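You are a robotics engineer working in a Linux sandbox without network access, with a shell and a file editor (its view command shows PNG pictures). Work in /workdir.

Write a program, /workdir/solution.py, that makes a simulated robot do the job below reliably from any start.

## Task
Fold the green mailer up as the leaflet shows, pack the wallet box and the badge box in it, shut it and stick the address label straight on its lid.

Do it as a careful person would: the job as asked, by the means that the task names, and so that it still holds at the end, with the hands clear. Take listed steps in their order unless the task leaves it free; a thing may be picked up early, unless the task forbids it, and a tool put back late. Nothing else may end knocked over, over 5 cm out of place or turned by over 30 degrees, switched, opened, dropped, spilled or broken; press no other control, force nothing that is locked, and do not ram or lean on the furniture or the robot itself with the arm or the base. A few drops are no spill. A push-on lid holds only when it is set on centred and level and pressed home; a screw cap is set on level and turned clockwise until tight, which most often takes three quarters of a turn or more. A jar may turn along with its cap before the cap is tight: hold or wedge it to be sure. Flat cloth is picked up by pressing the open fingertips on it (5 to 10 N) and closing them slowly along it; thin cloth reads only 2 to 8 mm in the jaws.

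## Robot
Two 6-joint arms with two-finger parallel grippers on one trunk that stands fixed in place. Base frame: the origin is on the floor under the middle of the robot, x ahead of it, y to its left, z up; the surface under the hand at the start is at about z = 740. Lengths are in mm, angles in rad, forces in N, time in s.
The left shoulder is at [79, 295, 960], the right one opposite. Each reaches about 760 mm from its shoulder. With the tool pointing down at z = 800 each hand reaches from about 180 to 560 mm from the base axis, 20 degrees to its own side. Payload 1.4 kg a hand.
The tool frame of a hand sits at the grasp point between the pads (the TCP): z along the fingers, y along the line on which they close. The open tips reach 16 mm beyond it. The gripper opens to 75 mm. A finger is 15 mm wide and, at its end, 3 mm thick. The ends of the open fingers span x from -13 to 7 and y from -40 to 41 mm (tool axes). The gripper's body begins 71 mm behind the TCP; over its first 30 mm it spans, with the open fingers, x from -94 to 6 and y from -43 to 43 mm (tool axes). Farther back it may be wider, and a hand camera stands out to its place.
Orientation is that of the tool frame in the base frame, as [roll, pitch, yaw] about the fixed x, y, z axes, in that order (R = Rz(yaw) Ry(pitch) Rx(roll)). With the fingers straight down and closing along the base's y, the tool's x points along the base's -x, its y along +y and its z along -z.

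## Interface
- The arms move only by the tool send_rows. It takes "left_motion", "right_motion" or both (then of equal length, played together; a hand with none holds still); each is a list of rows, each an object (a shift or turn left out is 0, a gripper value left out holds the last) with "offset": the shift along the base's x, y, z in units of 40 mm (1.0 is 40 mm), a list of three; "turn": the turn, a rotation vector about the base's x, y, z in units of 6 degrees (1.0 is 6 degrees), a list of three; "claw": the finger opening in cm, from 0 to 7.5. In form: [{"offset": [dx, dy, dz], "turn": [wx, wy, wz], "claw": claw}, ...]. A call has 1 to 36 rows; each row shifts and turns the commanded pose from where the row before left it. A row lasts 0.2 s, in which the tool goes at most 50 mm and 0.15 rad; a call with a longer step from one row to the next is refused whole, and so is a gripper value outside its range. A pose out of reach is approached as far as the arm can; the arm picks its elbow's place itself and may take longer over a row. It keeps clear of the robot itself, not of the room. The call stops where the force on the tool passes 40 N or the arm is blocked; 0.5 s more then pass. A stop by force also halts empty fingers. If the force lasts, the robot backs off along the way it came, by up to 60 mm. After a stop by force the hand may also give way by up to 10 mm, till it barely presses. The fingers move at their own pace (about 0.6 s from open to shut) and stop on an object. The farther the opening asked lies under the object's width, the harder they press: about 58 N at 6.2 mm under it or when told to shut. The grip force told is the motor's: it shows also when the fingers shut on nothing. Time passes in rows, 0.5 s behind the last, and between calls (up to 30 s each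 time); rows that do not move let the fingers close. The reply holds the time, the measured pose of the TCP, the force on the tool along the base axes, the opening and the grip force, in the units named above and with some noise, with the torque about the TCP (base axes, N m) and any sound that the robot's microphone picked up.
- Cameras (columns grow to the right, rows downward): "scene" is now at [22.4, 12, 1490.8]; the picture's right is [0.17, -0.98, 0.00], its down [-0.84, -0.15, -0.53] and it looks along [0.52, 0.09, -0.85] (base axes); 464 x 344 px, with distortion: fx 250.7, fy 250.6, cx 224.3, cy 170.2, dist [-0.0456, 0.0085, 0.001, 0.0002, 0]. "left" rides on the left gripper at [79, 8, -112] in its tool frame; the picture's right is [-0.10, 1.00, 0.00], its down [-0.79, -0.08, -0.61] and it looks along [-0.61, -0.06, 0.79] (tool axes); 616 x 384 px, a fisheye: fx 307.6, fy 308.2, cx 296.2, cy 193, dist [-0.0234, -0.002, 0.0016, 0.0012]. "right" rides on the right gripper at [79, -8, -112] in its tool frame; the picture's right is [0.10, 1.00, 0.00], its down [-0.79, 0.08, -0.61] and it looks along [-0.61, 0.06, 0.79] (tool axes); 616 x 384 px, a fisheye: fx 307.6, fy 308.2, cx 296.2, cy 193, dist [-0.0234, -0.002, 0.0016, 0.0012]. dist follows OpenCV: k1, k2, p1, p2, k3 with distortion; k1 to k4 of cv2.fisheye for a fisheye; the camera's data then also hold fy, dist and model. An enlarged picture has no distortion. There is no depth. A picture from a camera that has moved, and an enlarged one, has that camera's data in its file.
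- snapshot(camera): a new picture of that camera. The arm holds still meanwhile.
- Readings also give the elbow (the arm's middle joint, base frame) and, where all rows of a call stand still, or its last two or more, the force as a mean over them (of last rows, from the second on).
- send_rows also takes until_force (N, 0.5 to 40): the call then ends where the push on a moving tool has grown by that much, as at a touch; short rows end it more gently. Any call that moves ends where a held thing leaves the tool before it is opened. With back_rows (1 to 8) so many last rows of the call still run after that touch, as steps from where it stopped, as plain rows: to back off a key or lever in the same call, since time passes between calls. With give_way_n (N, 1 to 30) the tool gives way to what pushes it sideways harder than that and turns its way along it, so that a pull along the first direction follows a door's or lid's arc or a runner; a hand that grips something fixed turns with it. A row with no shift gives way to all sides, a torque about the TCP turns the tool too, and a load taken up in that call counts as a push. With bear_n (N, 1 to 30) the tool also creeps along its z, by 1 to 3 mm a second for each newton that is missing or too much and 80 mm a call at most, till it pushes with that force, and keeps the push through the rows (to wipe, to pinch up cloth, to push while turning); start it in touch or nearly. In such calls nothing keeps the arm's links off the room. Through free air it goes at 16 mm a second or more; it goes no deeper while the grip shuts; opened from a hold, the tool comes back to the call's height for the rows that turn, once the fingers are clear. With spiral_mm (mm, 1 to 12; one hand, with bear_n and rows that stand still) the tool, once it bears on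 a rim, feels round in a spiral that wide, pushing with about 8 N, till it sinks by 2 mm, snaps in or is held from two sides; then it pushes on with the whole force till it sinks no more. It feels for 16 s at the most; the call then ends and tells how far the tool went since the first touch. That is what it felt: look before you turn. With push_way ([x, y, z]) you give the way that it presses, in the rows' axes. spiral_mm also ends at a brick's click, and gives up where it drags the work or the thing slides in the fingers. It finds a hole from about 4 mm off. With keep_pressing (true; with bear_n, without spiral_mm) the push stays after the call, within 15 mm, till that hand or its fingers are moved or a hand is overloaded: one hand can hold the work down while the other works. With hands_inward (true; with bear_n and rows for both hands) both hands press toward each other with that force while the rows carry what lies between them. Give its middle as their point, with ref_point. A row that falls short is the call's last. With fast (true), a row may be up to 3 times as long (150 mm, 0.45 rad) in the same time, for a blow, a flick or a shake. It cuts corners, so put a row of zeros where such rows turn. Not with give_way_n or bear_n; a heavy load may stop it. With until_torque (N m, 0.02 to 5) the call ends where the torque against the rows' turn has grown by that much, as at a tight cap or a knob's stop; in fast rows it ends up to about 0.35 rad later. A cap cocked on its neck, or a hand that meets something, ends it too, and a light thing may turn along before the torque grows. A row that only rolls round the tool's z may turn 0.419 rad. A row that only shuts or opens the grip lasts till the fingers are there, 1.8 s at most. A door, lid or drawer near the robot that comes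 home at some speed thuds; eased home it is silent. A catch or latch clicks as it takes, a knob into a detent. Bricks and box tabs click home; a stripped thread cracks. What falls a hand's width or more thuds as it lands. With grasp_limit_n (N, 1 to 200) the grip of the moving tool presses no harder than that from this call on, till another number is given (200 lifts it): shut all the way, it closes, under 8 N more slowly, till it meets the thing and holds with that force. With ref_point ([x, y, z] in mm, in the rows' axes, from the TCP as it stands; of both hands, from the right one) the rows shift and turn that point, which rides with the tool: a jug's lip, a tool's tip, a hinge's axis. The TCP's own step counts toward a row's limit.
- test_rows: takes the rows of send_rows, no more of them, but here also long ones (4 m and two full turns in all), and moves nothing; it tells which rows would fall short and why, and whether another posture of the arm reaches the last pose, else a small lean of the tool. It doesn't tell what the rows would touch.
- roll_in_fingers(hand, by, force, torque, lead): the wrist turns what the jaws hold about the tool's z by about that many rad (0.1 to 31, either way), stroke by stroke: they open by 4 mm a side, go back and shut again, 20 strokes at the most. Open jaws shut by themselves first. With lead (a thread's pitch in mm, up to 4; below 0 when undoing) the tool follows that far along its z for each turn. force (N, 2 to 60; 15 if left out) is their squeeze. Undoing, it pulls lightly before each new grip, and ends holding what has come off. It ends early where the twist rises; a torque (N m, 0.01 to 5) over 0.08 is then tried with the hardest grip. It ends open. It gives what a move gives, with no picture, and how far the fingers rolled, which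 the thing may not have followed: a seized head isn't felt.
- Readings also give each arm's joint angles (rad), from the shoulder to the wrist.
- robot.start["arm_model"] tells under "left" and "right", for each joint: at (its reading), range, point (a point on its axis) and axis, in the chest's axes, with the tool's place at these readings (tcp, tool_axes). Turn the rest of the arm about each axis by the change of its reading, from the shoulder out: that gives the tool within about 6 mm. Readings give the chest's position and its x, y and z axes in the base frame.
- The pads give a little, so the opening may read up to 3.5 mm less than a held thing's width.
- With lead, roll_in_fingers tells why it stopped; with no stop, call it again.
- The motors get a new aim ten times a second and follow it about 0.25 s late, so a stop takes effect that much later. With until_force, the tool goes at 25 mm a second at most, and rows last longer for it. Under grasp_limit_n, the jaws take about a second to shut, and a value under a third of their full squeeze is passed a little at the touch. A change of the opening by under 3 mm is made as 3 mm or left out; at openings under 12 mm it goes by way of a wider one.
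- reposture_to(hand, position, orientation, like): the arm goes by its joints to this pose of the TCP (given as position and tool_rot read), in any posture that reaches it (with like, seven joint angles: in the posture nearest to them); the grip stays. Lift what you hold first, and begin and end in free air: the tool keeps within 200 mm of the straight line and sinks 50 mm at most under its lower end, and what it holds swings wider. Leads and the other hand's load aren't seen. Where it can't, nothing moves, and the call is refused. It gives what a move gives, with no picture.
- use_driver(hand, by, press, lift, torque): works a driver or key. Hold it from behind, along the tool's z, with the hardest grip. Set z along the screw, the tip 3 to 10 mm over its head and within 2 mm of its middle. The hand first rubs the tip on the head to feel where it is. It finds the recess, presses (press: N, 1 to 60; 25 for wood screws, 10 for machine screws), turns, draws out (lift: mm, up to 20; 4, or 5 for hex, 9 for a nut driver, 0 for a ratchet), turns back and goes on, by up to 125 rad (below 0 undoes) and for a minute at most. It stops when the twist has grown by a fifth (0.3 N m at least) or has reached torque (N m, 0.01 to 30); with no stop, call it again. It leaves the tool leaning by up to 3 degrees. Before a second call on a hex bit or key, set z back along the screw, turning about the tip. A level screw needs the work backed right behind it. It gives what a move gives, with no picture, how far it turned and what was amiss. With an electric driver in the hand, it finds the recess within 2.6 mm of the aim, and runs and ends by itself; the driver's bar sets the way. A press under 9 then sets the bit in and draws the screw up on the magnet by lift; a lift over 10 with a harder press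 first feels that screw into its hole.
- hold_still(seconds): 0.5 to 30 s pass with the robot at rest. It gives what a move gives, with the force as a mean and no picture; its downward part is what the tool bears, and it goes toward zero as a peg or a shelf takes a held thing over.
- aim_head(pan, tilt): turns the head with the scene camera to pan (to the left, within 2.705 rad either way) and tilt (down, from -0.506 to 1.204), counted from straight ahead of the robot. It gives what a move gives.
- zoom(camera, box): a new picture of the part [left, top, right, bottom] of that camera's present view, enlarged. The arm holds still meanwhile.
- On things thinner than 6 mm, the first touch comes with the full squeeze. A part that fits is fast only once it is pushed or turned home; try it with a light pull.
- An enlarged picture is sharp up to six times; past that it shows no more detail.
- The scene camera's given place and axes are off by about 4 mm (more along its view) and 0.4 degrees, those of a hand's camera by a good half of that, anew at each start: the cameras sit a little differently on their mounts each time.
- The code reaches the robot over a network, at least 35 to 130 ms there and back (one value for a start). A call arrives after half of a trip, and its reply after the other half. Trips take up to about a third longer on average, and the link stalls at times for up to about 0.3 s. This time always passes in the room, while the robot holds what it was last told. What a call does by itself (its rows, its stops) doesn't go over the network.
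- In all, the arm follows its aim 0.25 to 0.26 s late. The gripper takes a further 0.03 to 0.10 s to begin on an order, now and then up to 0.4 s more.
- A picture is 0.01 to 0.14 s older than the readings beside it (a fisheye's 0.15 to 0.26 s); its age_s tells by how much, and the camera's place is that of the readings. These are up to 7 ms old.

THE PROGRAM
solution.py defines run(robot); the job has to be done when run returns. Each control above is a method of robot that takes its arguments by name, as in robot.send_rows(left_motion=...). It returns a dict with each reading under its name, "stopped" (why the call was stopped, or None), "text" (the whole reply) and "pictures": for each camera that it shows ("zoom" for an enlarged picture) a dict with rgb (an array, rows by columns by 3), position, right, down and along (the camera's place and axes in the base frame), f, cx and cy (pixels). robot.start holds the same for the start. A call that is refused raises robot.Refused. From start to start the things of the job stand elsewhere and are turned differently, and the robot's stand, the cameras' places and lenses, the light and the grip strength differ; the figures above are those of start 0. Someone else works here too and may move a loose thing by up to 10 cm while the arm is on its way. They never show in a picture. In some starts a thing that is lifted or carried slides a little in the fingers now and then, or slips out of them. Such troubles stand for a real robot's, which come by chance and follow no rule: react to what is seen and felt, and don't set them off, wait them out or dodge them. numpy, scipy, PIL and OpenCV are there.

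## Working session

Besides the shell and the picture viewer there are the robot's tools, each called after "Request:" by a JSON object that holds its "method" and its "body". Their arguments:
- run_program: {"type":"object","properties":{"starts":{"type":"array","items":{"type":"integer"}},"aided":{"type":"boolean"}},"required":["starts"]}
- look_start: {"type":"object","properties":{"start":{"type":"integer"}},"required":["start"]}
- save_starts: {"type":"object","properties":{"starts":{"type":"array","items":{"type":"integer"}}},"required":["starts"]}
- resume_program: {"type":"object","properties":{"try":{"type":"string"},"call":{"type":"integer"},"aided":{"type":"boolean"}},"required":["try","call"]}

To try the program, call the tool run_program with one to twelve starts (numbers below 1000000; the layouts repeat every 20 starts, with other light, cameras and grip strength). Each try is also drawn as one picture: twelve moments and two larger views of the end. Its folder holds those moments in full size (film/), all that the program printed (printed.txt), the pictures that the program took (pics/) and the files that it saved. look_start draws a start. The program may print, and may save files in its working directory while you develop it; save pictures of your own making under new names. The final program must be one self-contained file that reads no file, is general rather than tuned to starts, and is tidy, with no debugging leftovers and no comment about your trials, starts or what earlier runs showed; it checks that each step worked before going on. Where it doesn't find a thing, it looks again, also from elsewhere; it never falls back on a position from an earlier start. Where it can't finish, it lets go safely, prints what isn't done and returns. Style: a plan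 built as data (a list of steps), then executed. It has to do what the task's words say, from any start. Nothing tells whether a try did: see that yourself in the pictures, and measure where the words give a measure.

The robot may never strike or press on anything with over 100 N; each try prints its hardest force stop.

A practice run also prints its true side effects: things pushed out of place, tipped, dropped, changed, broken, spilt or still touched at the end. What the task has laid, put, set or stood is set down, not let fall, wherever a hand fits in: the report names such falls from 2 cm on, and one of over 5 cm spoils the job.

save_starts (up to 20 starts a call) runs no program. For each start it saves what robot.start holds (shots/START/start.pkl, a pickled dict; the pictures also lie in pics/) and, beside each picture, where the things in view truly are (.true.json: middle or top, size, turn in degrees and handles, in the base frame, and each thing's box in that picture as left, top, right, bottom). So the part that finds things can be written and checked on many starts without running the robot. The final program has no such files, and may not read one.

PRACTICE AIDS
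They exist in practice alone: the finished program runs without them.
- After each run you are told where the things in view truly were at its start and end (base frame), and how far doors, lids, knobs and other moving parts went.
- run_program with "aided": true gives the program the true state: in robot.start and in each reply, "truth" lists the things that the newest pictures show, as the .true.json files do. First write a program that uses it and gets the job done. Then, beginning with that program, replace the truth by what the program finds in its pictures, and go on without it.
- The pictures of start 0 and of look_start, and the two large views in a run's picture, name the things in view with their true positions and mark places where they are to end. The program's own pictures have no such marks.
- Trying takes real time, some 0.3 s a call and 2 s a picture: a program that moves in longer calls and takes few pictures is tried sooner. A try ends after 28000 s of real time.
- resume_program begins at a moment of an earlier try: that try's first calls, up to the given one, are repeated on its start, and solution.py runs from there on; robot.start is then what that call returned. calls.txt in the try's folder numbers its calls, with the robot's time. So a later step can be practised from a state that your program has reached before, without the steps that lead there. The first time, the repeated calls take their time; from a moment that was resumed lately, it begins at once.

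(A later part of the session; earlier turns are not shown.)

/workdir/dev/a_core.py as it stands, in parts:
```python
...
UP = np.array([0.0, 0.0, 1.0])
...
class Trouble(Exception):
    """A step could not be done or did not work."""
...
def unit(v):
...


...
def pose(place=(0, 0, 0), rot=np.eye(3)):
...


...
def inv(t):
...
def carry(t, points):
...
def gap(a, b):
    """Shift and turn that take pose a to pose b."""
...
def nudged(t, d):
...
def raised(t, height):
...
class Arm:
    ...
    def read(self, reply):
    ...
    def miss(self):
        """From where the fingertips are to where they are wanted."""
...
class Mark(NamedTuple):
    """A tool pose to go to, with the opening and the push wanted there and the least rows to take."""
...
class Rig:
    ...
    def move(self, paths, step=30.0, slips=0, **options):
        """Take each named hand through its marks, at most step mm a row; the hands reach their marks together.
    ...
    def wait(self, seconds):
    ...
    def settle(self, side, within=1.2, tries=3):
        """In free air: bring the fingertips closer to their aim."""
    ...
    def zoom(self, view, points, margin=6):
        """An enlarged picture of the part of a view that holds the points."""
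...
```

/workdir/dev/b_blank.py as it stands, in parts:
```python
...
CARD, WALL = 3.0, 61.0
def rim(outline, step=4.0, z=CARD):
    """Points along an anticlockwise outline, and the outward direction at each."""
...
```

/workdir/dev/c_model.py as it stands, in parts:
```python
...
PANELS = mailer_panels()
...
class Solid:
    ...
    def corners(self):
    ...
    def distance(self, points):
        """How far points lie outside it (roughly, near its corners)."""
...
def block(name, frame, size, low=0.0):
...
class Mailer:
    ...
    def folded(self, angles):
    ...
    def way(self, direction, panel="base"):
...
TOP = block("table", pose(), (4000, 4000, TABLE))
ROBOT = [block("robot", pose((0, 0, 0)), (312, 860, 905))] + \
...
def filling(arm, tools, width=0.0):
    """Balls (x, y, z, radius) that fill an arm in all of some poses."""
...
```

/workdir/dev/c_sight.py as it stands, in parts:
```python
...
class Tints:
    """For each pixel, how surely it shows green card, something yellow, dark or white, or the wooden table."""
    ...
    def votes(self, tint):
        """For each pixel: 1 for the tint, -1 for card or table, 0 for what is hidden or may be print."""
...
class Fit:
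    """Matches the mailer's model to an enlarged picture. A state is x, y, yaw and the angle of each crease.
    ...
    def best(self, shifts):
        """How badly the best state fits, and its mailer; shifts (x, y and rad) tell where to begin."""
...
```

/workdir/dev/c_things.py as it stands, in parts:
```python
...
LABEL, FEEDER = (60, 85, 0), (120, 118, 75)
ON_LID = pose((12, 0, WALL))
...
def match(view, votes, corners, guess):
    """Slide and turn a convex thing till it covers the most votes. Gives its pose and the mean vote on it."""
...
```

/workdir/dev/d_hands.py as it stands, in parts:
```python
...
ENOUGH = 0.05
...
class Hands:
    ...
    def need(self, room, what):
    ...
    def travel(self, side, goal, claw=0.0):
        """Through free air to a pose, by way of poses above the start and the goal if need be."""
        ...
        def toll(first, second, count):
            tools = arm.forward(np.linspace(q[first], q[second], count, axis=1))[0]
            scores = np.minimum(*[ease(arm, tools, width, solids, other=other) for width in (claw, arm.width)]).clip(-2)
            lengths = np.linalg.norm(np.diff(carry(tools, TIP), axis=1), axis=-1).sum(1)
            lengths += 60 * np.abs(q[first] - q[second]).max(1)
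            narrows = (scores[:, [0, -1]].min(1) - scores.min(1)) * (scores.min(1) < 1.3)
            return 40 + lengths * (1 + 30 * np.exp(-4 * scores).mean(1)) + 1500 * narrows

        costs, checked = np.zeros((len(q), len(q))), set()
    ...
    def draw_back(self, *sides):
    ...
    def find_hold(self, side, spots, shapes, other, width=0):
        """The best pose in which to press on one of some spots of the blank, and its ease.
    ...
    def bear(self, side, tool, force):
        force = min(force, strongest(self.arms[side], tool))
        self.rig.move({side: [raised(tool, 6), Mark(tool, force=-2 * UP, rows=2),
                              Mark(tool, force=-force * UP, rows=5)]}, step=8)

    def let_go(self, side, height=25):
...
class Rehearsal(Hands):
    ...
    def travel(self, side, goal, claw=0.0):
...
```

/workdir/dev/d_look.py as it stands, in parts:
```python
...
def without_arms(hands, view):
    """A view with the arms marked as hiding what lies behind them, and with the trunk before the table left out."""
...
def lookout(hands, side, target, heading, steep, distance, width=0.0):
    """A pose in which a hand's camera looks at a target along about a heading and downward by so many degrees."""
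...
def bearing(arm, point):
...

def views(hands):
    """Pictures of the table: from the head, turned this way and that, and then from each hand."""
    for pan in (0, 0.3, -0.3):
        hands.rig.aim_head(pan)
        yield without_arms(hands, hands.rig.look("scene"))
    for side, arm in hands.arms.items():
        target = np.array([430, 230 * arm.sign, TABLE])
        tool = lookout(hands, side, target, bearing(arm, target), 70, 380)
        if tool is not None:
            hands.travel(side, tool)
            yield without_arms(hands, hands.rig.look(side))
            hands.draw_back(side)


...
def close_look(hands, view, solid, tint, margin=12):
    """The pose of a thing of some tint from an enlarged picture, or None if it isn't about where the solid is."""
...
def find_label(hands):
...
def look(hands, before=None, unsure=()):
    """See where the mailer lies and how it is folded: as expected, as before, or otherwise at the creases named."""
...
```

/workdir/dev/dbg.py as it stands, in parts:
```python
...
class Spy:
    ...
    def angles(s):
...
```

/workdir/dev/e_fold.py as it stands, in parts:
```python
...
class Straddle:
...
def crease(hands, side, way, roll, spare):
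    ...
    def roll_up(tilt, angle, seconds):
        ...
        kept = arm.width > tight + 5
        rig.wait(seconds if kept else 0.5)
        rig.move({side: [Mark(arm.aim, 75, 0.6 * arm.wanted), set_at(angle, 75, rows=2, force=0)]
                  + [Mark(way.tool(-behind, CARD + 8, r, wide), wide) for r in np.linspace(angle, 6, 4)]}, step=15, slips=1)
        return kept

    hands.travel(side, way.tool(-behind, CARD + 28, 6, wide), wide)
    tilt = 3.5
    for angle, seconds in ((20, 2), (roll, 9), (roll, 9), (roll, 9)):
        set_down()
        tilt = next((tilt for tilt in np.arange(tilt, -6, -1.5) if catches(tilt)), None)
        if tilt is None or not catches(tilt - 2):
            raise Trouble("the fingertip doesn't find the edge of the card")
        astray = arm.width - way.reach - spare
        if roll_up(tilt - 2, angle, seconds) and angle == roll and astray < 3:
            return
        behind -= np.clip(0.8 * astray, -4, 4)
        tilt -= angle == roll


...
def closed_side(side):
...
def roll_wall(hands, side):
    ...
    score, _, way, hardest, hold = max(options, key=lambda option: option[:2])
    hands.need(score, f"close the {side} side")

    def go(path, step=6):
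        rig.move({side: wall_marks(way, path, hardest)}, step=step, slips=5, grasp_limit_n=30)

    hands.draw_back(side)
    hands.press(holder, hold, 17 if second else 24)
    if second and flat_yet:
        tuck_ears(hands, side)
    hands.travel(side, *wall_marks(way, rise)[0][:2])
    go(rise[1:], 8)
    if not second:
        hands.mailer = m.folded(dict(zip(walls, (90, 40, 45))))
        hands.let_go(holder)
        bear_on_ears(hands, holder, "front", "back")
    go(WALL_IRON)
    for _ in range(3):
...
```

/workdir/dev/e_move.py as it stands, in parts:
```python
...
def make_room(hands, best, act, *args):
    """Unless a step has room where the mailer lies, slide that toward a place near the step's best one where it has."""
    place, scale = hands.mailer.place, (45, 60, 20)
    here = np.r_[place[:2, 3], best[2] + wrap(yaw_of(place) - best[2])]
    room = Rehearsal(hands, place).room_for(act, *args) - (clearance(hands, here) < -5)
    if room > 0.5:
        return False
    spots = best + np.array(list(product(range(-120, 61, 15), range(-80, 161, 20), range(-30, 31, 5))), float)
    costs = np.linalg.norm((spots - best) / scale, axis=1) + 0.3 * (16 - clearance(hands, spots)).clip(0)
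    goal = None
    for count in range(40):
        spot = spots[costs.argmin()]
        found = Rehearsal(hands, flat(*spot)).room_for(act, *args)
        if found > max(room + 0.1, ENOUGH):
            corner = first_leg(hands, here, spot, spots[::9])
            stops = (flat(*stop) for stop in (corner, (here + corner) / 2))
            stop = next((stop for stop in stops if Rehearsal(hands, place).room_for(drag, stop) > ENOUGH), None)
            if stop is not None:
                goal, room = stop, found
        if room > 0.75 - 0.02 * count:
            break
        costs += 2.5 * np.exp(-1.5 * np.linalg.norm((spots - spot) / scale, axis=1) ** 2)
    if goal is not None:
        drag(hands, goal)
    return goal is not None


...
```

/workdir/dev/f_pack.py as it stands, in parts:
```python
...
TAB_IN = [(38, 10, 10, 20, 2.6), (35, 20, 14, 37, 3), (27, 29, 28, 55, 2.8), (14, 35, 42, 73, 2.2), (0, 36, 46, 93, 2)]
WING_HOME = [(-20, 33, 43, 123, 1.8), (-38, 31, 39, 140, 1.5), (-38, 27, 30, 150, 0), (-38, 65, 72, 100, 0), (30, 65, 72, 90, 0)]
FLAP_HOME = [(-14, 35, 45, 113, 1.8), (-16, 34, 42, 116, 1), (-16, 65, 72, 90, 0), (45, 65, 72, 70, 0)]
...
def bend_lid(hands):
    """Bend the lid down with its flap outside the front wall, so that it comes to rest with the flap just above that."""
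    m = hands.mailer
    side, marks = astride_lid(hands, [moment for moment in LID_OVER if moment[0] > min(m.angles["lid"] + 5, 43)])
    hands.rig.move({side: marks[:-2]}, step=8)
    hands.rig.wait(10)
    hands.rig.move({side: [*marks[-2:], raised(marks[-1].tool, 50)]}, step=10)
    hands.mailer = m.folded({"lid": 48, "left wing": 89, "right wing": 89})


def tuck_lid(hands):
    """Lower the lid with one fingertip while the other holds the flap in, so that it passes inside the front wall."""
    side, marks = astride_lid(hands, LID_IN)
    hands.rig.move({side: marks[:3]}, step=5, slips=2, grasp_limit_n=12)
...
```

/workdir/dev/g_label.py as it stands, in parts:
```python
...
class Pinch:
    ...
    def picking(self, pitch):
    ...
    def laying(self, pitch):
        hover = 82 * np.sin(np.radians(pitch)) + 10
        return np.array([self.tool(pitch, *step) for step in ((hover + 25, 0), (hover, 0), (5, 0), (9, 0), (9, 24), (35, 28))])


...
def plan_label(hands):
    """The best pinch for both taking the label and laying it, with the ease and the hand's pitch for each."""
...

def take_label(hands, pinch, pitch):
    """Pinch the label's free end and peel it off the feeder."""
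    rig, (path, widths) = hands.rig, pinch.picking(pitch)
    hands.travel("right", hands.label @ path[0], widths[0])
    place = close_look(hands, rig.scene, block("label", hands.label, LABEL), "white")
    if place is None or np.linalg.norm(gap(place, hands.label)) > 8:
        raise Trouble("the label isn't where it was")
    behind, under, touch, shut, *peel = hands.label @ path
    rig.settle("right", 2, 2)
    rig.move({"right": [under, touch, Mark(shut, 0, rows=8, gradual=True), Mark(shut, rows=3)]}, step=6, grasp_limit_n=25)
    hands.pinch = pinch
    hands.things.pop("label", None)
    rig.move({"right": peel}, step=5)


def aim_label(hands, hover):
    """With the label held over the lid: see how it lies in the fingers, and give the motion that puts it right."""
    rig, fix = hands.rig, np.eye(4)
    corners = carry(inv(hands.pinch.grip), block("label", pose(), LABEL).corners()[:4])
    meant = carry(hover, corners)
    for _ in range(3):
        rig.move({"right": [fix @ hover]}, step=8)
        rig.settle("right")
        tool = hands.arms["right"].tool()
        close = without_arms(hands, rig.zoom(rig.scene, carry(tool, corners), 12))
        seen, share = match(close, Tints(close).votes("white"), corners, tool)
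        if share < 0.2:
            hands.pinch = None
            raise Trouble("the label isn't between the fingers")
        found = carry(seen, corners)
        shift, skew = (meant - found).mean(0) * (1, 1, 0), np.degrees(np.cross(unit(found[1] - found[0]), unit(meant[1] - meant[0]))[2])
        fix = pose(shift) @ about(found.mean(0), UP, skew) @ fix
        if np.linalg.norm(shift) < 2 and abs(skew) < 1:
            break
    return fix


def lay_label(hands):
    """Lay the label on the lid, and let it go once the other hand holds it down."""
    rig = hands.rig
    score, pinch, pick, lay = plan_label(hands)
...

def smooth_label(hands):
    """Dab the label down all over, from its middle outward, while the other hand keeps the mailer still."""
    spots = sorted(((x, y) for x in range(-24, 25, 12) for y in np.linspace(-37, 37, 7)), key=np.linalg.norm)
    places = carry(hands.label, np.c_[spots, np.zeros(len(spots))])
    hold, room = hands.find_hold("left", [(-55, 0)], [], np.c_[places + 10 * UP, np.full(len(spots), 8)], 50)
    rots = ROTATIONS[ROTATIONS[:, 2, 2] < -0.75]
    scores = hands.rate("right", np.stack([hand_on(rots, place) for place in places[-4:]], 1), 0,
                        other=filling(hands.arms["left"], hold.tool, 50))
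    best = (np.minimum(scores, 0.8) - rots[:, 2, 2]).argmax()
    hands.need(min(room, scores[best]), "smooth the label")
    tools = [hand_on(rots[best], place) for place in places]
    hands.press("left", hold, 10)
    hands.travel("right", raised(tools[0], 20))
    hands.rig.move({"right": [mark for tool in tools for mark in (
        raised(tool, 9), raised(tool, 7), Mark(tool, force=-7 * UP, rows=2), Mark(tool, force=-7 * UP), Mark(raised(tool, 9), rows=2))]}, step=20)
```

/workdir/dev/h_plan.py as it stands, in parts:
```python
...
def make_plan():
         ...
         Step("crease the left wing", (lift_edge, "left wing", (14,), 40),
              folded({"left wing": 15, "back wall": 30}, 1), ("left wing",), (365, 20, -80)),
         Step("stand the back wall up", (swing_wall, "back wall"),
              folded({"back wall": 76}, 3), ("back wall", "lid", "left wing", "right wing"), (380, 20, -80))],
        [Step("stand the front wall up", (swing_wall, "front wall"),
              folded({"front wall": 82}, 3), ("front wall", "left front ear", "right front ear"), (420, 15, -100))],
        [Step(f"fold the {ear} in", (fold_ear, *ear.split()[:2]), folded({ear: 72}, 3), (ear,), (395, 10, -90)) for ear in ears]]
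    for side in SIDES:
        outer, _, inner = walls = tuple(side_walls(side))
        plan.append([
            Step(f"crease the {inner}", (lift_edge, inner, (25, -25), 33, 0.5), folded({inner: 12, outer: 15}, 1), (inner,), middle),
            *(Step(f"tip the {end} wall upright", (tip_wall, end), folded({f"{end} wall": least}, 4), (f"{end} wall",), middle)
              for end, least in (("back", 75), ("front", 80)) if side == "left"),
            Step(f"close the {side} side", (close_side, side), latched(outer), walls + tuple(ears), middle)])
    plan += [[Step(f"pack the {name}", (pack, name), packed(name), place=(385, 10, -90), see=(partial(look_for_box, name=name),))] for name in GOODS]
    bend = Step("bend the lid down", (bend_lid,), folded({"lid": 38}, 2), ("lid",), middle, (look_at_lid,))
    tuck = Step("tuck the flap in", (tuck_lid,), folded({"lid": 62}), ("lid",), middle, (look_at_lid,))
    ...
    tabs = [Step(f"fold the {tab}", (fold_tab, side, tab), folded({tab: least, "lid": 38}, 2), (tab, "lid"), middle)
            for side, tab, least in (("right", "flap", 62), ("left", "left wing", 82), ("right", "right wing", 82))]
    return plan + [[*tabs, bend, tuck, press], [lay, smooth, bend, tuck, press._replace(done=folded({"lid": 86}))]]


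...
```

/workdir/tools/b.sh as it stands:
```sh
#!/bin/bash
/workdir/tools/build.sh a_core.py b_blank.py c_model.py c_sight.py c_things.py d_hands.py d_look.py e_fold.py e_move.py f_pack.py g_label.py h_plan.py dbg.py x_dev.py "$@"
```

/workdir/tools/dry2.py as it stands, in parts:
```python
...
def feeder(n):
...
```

```bash
cd /workdir; python3 - <<'E'
import re
def sub(f,a,b,n=1):
    s=open('dev/'+f).read(); assert s.count(a)>=1,(f,a); open('dev/'+f,'w').write(s.replace(a,b) if n==0 else s.replace(a,b,n))
# crease: no repeat once a full stroke has held
sub('e_fold.py','''        astray = arm.width - way.reach - spare
        if roll_up(tilt - 2, angle, seconds) and angle == roll and astray < 3:
            return
''','''        astray = arm.width - way.reach - spare
        if roll_up(tilt - 2, angle, seconds) and angle == roll:
            return
''')
sub('e_fold.py','((20, 2), (roll, 9), (roll, 9), (roll, 9))','((20, 2), (roll, 9), (roll, 9))')
sub('e_fold.py','''    if second and flat_yet:
        tuck_ears''','''    if second and flat_yet and min(m.angles[ear] for ear in closed_side(side)[3:]) < 83:
        tuck_ears''')
sub('h_plan.py','outer, _, inner = walls','outer, top, inner = walls')
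sub('h_plan.py','folded({inner: 12, outer: 15}, 1)','folded({inner: 12, top: 9, outer: 15}, 1)')
sub('h_plan.py','("left", "left wing", 82), ("right", "right wing", 82)','("left", "left wing", 89), ("right", "right wing", 89)')
# wings
sub('f_pack.py','(-38, 27, 30, 150, 0), (-38, 65, 72, 100, 0), (30, 65, 72, 90, 0)]','(-38, 18, 21, 158, 0), (-38, 65, 72, 100, 0), (30, 65, 72, 92, 0)]')
sub('f_pack.py','''    hands.rig.move({side: marks[:-2]}, step=8)
    hands.rig.wait(10)
    hands.rig.move({side: [*marks[-2:], raised(marks[-1].tool, 50)]}, step=10)
    hands.mailer = m.folded({"lid": 48, "left wing": 89, "right wing": 89})
''','''    hands.rig.move({side: marks[:-2]}, step=8)
    jammed = np.linalg.norm(hands.arms[side].miss()) > 32
    hands.rig.wait(0.5 if jammed else 10)
    hands.rig.move({side: [*marks[-2:], raised(marks[-1].tool, 50)]}, step=10)
    if jammed:
        hands.mailer = m.folded({wing: m.angles[wing] - 4 for wing in ("left wing", "right wing")})
        raise Trouble("a wing stands on its side wall")
    hands.mailer = m.folded({"lid": 48, "left wing": 90, "right wing": 90})
''')
# room search
sub('e_move.py','range(-80, 161, 20), range(-30, 31, 5)','range(-80, 201, 20), range(-30, 41, 5)')
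sub('e_move.py','for count in range(40):','for count in range(220):')
sub('e_move.py','if room > 0.75 - 0.02 * count:','if room > np.interp(count, (0, 25, 150), (0.75, 0.3, ENOUGH)):')
sub('e_move.py','spots[::9]','spots[::11]')
# travel with the label
sub('d_hands.py','''other=other) for width in (claw, arm.width)]).clip(-2)
''','''other=other) for width in (claw, arm.width)])
            if side == "right" and self.pinch:
                label = carry(tools, inv(self.pinch.grip)[:3, 3])
                scores = np.min([scores] + [(solid.distance(label) - 45) / 15 for solid in (TOP, *ROBOT, *solids)], 0)
            scores = scores.clip(-2)
''')
sub('d_hands.py','[raised(tool, 6), Mark(tool, force=-2 * UP, rows=2),','[raised(tool, 6), Mark(tool, force=-2 * UP, rows=4),')
s=open('dev/g_label.py').read()
a=s.index('def take_label'); b=s.index('def smooth_label')
s=s[:a]+'''def take_label(hands, pinch, pitch):
    """Pinch the label's free end and peel it off the feeder. If the arm hides it there, look again without the arm."""
    rig, label, (path, widths) = hands.rig, hands.label, pinch.picking(pitch)
    behind, under, touch, shut, *peel = label @ path
    hands.travel("right", behind, widths[0])
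    place = close_look(hands, rig.scene, block("label", label, LABEL), "white")
    if place is None or np.linalg.norm(gap(place, label)) > 8:
        hands.draw_back("right")
        find_label(hands)
        if np.linalg.norm(gap(hands.label, label)) > 5:
            raise Trouble("the label isn't where it was")
        hands.travel("right", behind, widths[0])
    rig.settle("right", 2, 2)
    rig.move({"right": [under, touch, Mark(shut, 0, rows=8, gradual=True), Mark(shut, rows=3)]}, step=6, grasp_limit_n=25)
    hands.pinch = pinch
    hands.things.pop("label", None)
    rig.move({"right": peel}, step=5)


def aim_label(hands, hover, low):
    """Lower the label till it nearly lies on the lid, and put it straight there. Gives the motion that this took."""
    rig, fix, outline = hands.rig, np.eye(4), block("label", pose(), LABEL).corners()[:4]
    view, sight = watch(hands, carry(hands.mailer.place @ ON_LID, rim(outline[:, :2])[0]), filling(hands.arms["right"], low))
    for tool, height in ((hover, 25), (low, 2), (low, 2), (low, 2), (low, 2)):
        rig.move({"right": [fix @ tool]}, step=6)
        rig.settle("right")
        close = rig.zoom(view, block("mailer", hands.mailer.place, (170, 110, WALL + 20)).corners())
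        misfit, mailer = Fit(close, hands.mailer, (), PANELS).best([(0, 0, 0)])
        if misfit > 0.12 or np.linalg.norm(gap(mailer.place, hands.mailer.place)) > 20:
            raise Trouble("the mailer isn't where it was")
        meant = raised(mailer.place @ ON_LID, height)
        seen, share = match(close, Tints(without_arms(hands, close)).votes("white"), outline, meant)
        if share < 0.2 * sight:
            hands.pinch = None
            raise Trouble("the label isn't between the fingers")
        hands.mailer, off = mailer, gap(seen, meant)
        if tool is low and np.linalg.norm(off[:3]) < 4 and abs(off[5]) < 0.02:
            break
        fix = nudged(seen, off * (1, 1, 0, 0, 0, tool is low)) @ inv(seen) @ fix
    return fix


def lay_label(hands):
    """Lay the label on the lid, and let it go once the other hand holds it down."""
    rig, place = hands.rig, hands.mailer.place
    score, pinch, pick, lay = plan_label(hands)
    hands.need(score, "take the label to the lid")
    above, hover, low, *leaving = place @ ON_LID @ pinch.laying(lay)
    hold, room = hands.find_hold("left", [(12, 17)], [], filling(hands.arms["right"], np.array(leaving)) + (0, 0, 0, 6), 30)
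    hands.need(room, "hold the label down")
    if hands.pinch is None:
        take_label(hands, pinch, pick)
    hands.travel("right", above)
    down, opened, away, off = aim_label(hands, hover, low) @ leaving
    holding_down = hands.mailer.place @ inv(place) @ hold.tool
    hands.travel("left", raised(holding_down, 35), hold.claw)
    rig.move({"right": [down], "left": [raised(holding_down, 18)]}, step=4)
    hands.pinch = None
    try:
        hands.bear("left", holding_down, 8)
    finally:
        rig.move({"right": [Mark(down, 8, rows=3), opened, away, off]}, step=4, slips=1)
    hands.let_go("left")


'''+s[b:]
s=s.replace('((hover + 25, 0), (hover, 0), (5, 0),','((hover + 25, 0), (hover, 0), (11, 0), (6, 0),')
s=s.replace('''        raised(tool, 9), raised(tool, 7), Mark(tool, force=-7 * UP, rows=2), Mark(tool, force=-7 * UP), Mark(raised(tool, 9), rows=2))]}, step=20)''',
'''        raised(tool, 8), Mark(tool, force=-1.5 * UP, rows=4), Mark(tool, force=-7 * UP, rows=2), Mark(tool, force=-7 * UP),
        Mark(raised(tool, 8), rows=2))]}, step=20)''')
open('dev/g_label.py','w').write(s)
sub('d_look.py','''def views(hands):''','''def in_sight(eye, points, other):
    """The share of some points that can be seen from a place past an arm's filling."""
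    rays = np.linspace(eye, points, 40)
    return (cdist(rays.reshape(-1, 3), other[:, :3]) > other[:, 3]).reshape(40, len(points), -1).all((0, 2)).mean()


def watch(hands, points, other):
    """A view from the head or the left hand that shows some points from above past the right arm, and the share shown."""
    arm, middle, scene = hands.arms["left"], points.mean(0), hands.rig.scene
    tools = [lookout(hands, "left", middle, bearing(arm, middle) + swing, steep, 250)
             for steep in (85, 65) for swing in (0, -40, 40)]
    eyes = [(scene.pose[:3, 3], None)] + [(carry(tool, arm.mount[:3, 3]), tool) for tool in tools if tool is not None]
    eye, tool = max(eyes, key=lambda eye: in_sight(eye[0], points, other) + 0.5 * unit(eye[0] - middle)[2])
    if tool is not None:
        hands.travel("left", tool)
    return scene if tool is None else hands.rig.look("left"), in_sight(eye, points, other)


def views(hands):''')
E
sed -n '/^def rim/,/^def /p' dev/b_blank.py | head -20; sed -n '/^def gap/,/^def /p;/^def nudged/,/^def /p;/^def carry/,/^def /p;/^def raised/,/^def /p' dev/a_core.py; sed -n '/^class Solid/,/^class Mailer/p' dev/c_model.py
```

```text
def rim(outline, step=4.0, z=CARD):
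    """Points along an anticlockwise outline, and the outward direction at each."""
    points, outward = [], []
    for a, b in zip(outline, np.roll(outline, -1, 0)):
        length = np.linalg.norm(b - a)
        if length > 6:
            for t in np.linspace(2, length - 2, int(length / step)) / length:
                points.append([*(a + t * (b - a)), z])
                outward.append([(b - a)[1] / length, (a - b)[0] / length, 0])
    return np.array(points), np.array(outward)


def card_and_table(view):
def carry(t, points):
    points = np.asarray(points, float)
    shift = t[..., :3, 3] if points.ndim == 1 or t.ndim == 2 else t[..., None, :3, 3]
    return points @ np.swapaxes(t[..., :3, :3], -1, -2) + shift


def gap(a, b):
def gap(a, b):
    """Shift and turn that take pose a to pose b."""
    return np.r_[b[:3, 3] - a[:3, 3], to_vector(b[:3, :3] @ a[:3, :3].T)]


def nudged(t, d):
def nudged(t, d):
    return pose(t[:3, 3] + d[:3], from_vector(d[3:]) @ t[:3, :3])


def pointing(along=-UP, face=(-1, 0, 0)):
def raised(t, height):
    return pose((0, 0, height)) @ t


# ---------------------------------------------------------------- one arm

class Arm:
    """Kinematics of one arm, with what is known of its joint errors and friction."""

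    JOINTS = [0, 1, 3, 4, 5, 6]
    LINKS, CRANK, WRIST = (20.0, 264.0, 252.14, 74.1), np.radians(13.77), np.array([-44.0, 0.0, -166.3])
    STIFFNESS = np.array([80, 80, 80, 10, 10, 10]) * 1000.0
    PLAY = np.radians([0.23, 0.13, 0.14, 0.15, 0.16, 0.27])
    DROOP = np.radians([0, 0, 0, 0.28, 0.12, 0.08])
    # The errors: joint offsets (6), the foot's shift and turn (6), the camera mount's (6), the amount of play.
    USUAL = np.r_[np.zeros(18), 1.0]
    SPREAD = np.r_[np.radians([0.8, 0.8, 0.8, 2.5, 1.5, 3]), 4, 4, 2.5, np.radians([0.45, 0.45, 0.01]),
                   [1.0] * 3, np.radians([0.15] * 3), 0.35]

    def __init__(self, start, side):
        model, chest = start["arm_model"][side], np.array(start["chest position"])
        self.side = side
        self.sign = 1 if side == "left" else -1
        self.zero = np.array(model["at"])[self.JOINTS]
        self.limits = np.array(model["range"])[self.JOINTS]
        self.points = np.array(model["point"])[self.JOINTS] + chest
        self.axes = np.array([unit(a) for a in np.array(model["axis"])[self.JOINTS]])
        self.home = pose(model["tcp"] + chest, Rotation.from_matrix(np.transpose(model["tool_axes"])).as_matrix())
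        joints = self.chain(np.zeros(6))[1]
        self.shoulder = np.r_[joints[0, :2], joints[1, 2]]
        self.errors = self.USUAL.copy()
        self.lag = np.radians([[0.35, 0.85, 0.75, 0.8, 0.65, 0.4]] * 2)
        self.way = np.zeros(6)
        self.command, self.adrift, self.trail, self.shunned = None, False, [], []
        self.read(start)
        self.restart()
        self.mount = inv(self.reading) @ View(start["pictures"][side]).pose

    def read(self, reply):
        rot = Rotation.from_euler("xyz", reply[self.side + "_tool_rot"]).as_matrix()
        self.reading = pose(reply[self.side + "_position"], rot)
        self.q = self.solve(self.reading)[0]
        self.command = self.reading if self.command is None else self.command
        self.wound = self.solve(self.command)[0] - self.q
        self.slack = np.tanh(self.wound / (0.6 * self.lag.mean(0)))
        self.width = reply[self.side + "_width"]
        self.posture = list(reply[self.side + "_joint angles"])
        self.felt = np.array(reply[self.side + "_contact_force"])

    def chain(self, q):
        """The tool's pose, and a point and the direction of each joint's axis."""
        rot, shift = np.eye(3), np.zeros(3)
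        points, axes = np.empty((6, 3)), np.empty((6, 3))
        for i in range(6):
            points[i], axes[i] = rot @ self.points[i] + shift, rot @ self.axes[i]
            rot = rot @ spin(self.axes[i], q[i] - self.zero[i])
            shift = points[i] - rot @ self.points[i]
        return pose(shift, rot) @ self.home, points, axes

    def solve(self, target):
        """Joint angles for tool poses, and how far (rad) they stay from their ends."""
        x, z = target[..., :3, 0], target[..., :3, 2]
        wrist = carry(target, self.WRIST) - self.shoulder
        heading = np.arctan2(wrist[..., 1], wrist[..., 0])
        out = np.stack([np.cos(heading), np.sin(heading), 0 * heading], -1)
        pitch = np.arctan2((z * out).sum(-1), z[..., 2]) % (2 * np.pi)
        swing = np.arccos(np.clip(self.sign * (z * np.cross(out, UP)).sum(-1), -1, 1))
        under = np.cos(pitch)[..., None] * out - np.sin(pitch)[..., None] * UP
        roll = np.arctan2(self.sign * (x * np.cross(under, z)).sum(-1), (x * under).sum(-1))
        offset, upper, fore, last = self.LINKS
        r = np.hypot(wrist[..., 0], wrist[..., 1]) - offset - last * np.sin(pitch)
        h = wrist[..., 2] - last * np.cos(pitch)
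        bend = np.arccos(np.clip((r * r + h * h - upper**2 - fore**2) / (2 * upper * fore), -1, 1))
        lean = np.arctan2(r, h) - np.arctan2(fore * np.sin(bend), upper + fore * np.cos(bend))
        q = np.stack([-self.sign * heading, lean, bend + self.CRANK, pitch - lean - bend - self.CRANK, swing, roll], -1)
        return q, np.minimum(np.minimum(q - self.limits[:, 0], self.limits[:, 1] - q).min(-1), 1.21 - np.abs(bend - 1.51))

    def forward(self, q):
        """Tool poses for joint angles, and the places of shoulder, elbow, knuckle, wrist and wrist motor."""
        out = np.stack([np.cos(q[..., 0]), -self.sign * np.sin(q[..., 0]), 0 * q[..., 0]], -1)

        def link(pitch):
            return np.sin(pitch)[..., None] * out + np.cos(pitch)[..., None] * UP

        pitch, swing, roll = q[..., 1:4].sum(-1), q[..., 4:5], self.sign * q[..., 5:6]
        under = link(pitch + np.pi / 2)
        steps = [out, link(q[..., 1]), link(q[..., 1] + q[..., 2] - self.CRANK), link(pitch), under]
        joints = self.shoulder + np.cumsum(np.stack(steps, -2) * np.r_[self.LINKS, -55][:, None], -2)
        z = np.sin(swing) * link(pitch) + self.sign * np.cos(swing) * np.cross(out, UP)
        rot = pointing(z, np.cos(roll) * under + np.sin(roll) * np.cross(under, z))
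        return holding(rot, self.WRIST, joints[..., 3, :]), joints

    def weight(self, q):
        """Rough gravity torque on each joint (N m)."""
        tool, points, axes = self.chain(q)
        masses = np.array([1.3, 1.0, 0.45, 0.4, 0.7])[:, None]
        middles = np.vstack([(points[1:4] + points[2:5]) / 2, points[5], carry(tool, (-35, 0, -95))])
        levers = [((middles[max(j - 1, 0):] - points[j]) * masses[max(j - 1, 0):]).sum(0) for j in range(6)]
        return (axes * np.cross(levers, (0, 0, -0.00981))).sum(1)

    def true_joints(self, q, slack, errors):
        return q + errors[:6] + self.DROOP * np.tanh(self.weight(q) / 0.1) - errors[18] * self.PLAY * slack

    def foot(self, errors):
        """The motion from where the arm is said to be mounted to where it is."""
        return nudged(pose(self.points[0]), errors[6:12]) @ pose(-self.points[0])

    def true_tool(self, q, slack, errors):
        return self.foot(errors) @ self.chain(self.true_joints(q, slack, errors))[0]

    def tool(self):
        """Where the tool truly is."""
        return self.true_tool(self.q, self.slack, self.errors)

    def tip(self):
        return carry(self.tool(), TIP)

    def lens(self, errors=None):
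        """The camera's pose in the tool frame."""
        return nudged(self.mount, (self.errors if errors is None else errors)[12:18])

    def miss(self):
        """From where the fingertips are to where they are wanted."""
        return carry(self.aim, TIP) - self.tip()

    def push(self):
        """The force that the fingertips exert, from how far the joints are wound up."""
        wound = self.wound - np.clip(self.wound, -self.lag[0], self.lag[1]) * 0.9
        tool, points, axes = self.chain(self.q)
        levers = np.cross(axes, carry(tool, TIP) - points)
        return np.linalg.lstsq(levers / self.STIFFNESS[:, None], wound, rcond=None)[0]

    def order(self, target, force):
        """The command that takes the tool to a true pose, allowing for friction, play and a wanted push."""
        q = self.solve(inv(self.foot(self.errors)) @ target)[0]
        self.way = np.clip(self.way + (q - self.aim_q) / np.radians(0.15), -1, 1)
        self.aim, self.aim_q, self.wanted = target, q, force
        wind = self.way * np.where(self.way > 0, self.lag[1], self.lag[0]) + self.load
        tool, points, axes = self.chain(q)
        wind += np.cross(axes, carry(tool, TIP) - points) @ force / self.STIFFNESS
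        motors = 2 * q - self.true_joints(q, np.tanh(wind / (0.6 * self.lag.mean(0))), self.errors) + wind
        return self.chain(np.clip(motors, self.limits[:, 0] + 0.02, self.limits[:, 1] - 0.02))[0]

    def row(self, command, claw):
        """The row that leads toward a command."""
        step = gap(self.command, command)
        step /= max(1, np.linalg.norm(step[:3]) / 49, np.linalg.norm(step[3:]) / 0.148)
        self.command = nudged(self.command, step)
        self.trail.append(self.command)
        row = {"offset": (step[:3] / 40).tolist(), "turn": (np.degrees(step[3:]) / 6).tolist()}
        return row if claw is None else row | {"claw": claw / 10}

    def fall_short(self, row, lack):
        """A call has ended in a row, short of its end by so many mm and degrees."""
        back = gap(self.trail[row], self.trail[row - 1])
        sizes = np.array([np.linalg.norm(back[:3]), np.degrees(np.linalg.norm(back[3:]))])
        self.command = nudged(self.trail[row], back * min(1, sizes @ lack / (sizes @ sizes + 1e-9)))
        self.adrift = True

    def learn_friction(self):
        """After a move through free air: note how far each joint trails."""
        trail = self.wound - self.load
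        for j in np.flatnonzero(np.abs(self.way) == 1):
            k = int(self.way[j] > 0)
            self.lag[k, j] += 0.3 * (np.clip(trail[j] * self.way[j], 0, 0.03) - self.lag[k, j])

    def restart(self):
        """Plan on from where the tool is."""
        self.aim_q = self.true_joints(self.q, self.slack, self.errors)
        self.aim = self.tool()
        self.load, self.wanted, self.claw = np.zeros(6), np.zeros(3), self.width


# ---------------------------------------------------------------- pictures

class View:
    """A picture with its camera."""

    def __init__(self, picture):
        self.rgb = np.asarray(picture["rgb"])
        axes = np.column_stack([picture["right"], picture["down"], picture["along"]])
        self.pose = pose(picture["position"], Rotation.from_matrix(axes).as_matrix())
        self.focal = np.array([picture["f"], picture.get("fy", picture["f"])], float)
        self.centre = np.array([picture["cx"], picture["cy"]], float)
        self.model, self.dist = picture.get("model"), picture.get("dist")
        self.hidden = np.zeros(self.rgb.shape[:2], np.uint8)

    def project(self, points, camera=None):
        q = carry(inv(self.pose if camera is None else camera), points)
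        d = self.dist
        if self.model == "fisheye":
            r = np.hypot(q[..., 0], q[..., 1]) + 1e-9
            t = np.minimum(np.arctan2(r, q[..., 2]), 1.6)
            xy = q[..., :2] * (t * (1 + d[0] * t**2 + d[1] * t**4 + d[2] * t**6 + d[3] * t**8) / r)[..., None]
        else:
            xy = q[..., :2] / np.maximum(q[..., 2:], 1.0)
            if self.model == "radial":
                x, y = xy[..., 0], xy[..., 1]
                r2 = x * x + y * y
                k = 1 + d[0] * r2 + d[1] * r2**2 + d[4] * r2**3
                xy = np.stack([x * k + 2 * d[2] * x * y + d[3] * (r2 + 2 * x * x),
                               y * k + d[2] * (r2 + 2 * y * y) + 2 * d[3] * x * y], -1)
        return xy * self.focal + self.centre

    def colours(self, blur=0.7):
        """The picture as floats, with what the hands hide blanked out."""
        image = cv2.GaussianBlur(self.rgb.astype(np.float32), (0, 0), blur)
        image[self.hidden > 0] = np.nan
        return image

    def from_above(self, frame, xs, ys, z=0.0):
        """The picture laid out on a plane of a frame; rows follow ys and columns xs."""
        x, y = np.meshgrid(xs, ys)
        return sample(self.colours(), self.project(carry(frame, np.stack([x, y, 0 * x + z], -1))))


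def sample(image, at):
class Solid:
    """A convex outline with a thickness: from low to high along the z of its frame."""

    def __init__(self, name, frame, outline, low, high):
        self.name, self.frame, self.outline, self.low, self.high = name, frame, np.array(outline, float), low, high
        edges = np.roll(self.outline, -1, 0) - self.outline
        normals = np.c_[unit(edges[:, ::-1] * (1, -1)), np.zeros(len(edges))]
        planes = np.vstack([normals, UP]) @ frame[:3, :3].T
        offsets = np.r_[(normals[:, :2] * self.outline).sum(1), (low + high) / 2] + planes @ frame[:3, 3]
        self.planes, self.offsets = planes.astype(np.float32), offsets.astype(np.float32)[:, None]

    def corners(self):
        return carry(self.frame, [(x, y, z) for z in (self.low, self.high) for x, y in self.outline])

    def distance(self, points):
        """How far points lie outside it (roughly, near its corners)."""
        d = self.planes @ np.reshape(points, (-1, 3)).T - self.offsets
        aside, over = d[:-1].max(0), np.abs(d[-1]) - (self.high - self.low) / 2
        outside = np.sqrt(np.maximum(aside, 0) ** 2 + np.maximum(over, 0) ** 2)
        return (outside + np.minimum(np.maximum(aside, over), 0)).reshape(np.shape(points)[:-1])


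def block(name, frame, size, low=0.0):
    x, y = size[0] / 2, size[1] / 2
    return Solid(name, frame, [(-x, -y), (x, -y), (x, y), (-x, y)], low, size[2])


class Mailer:
```

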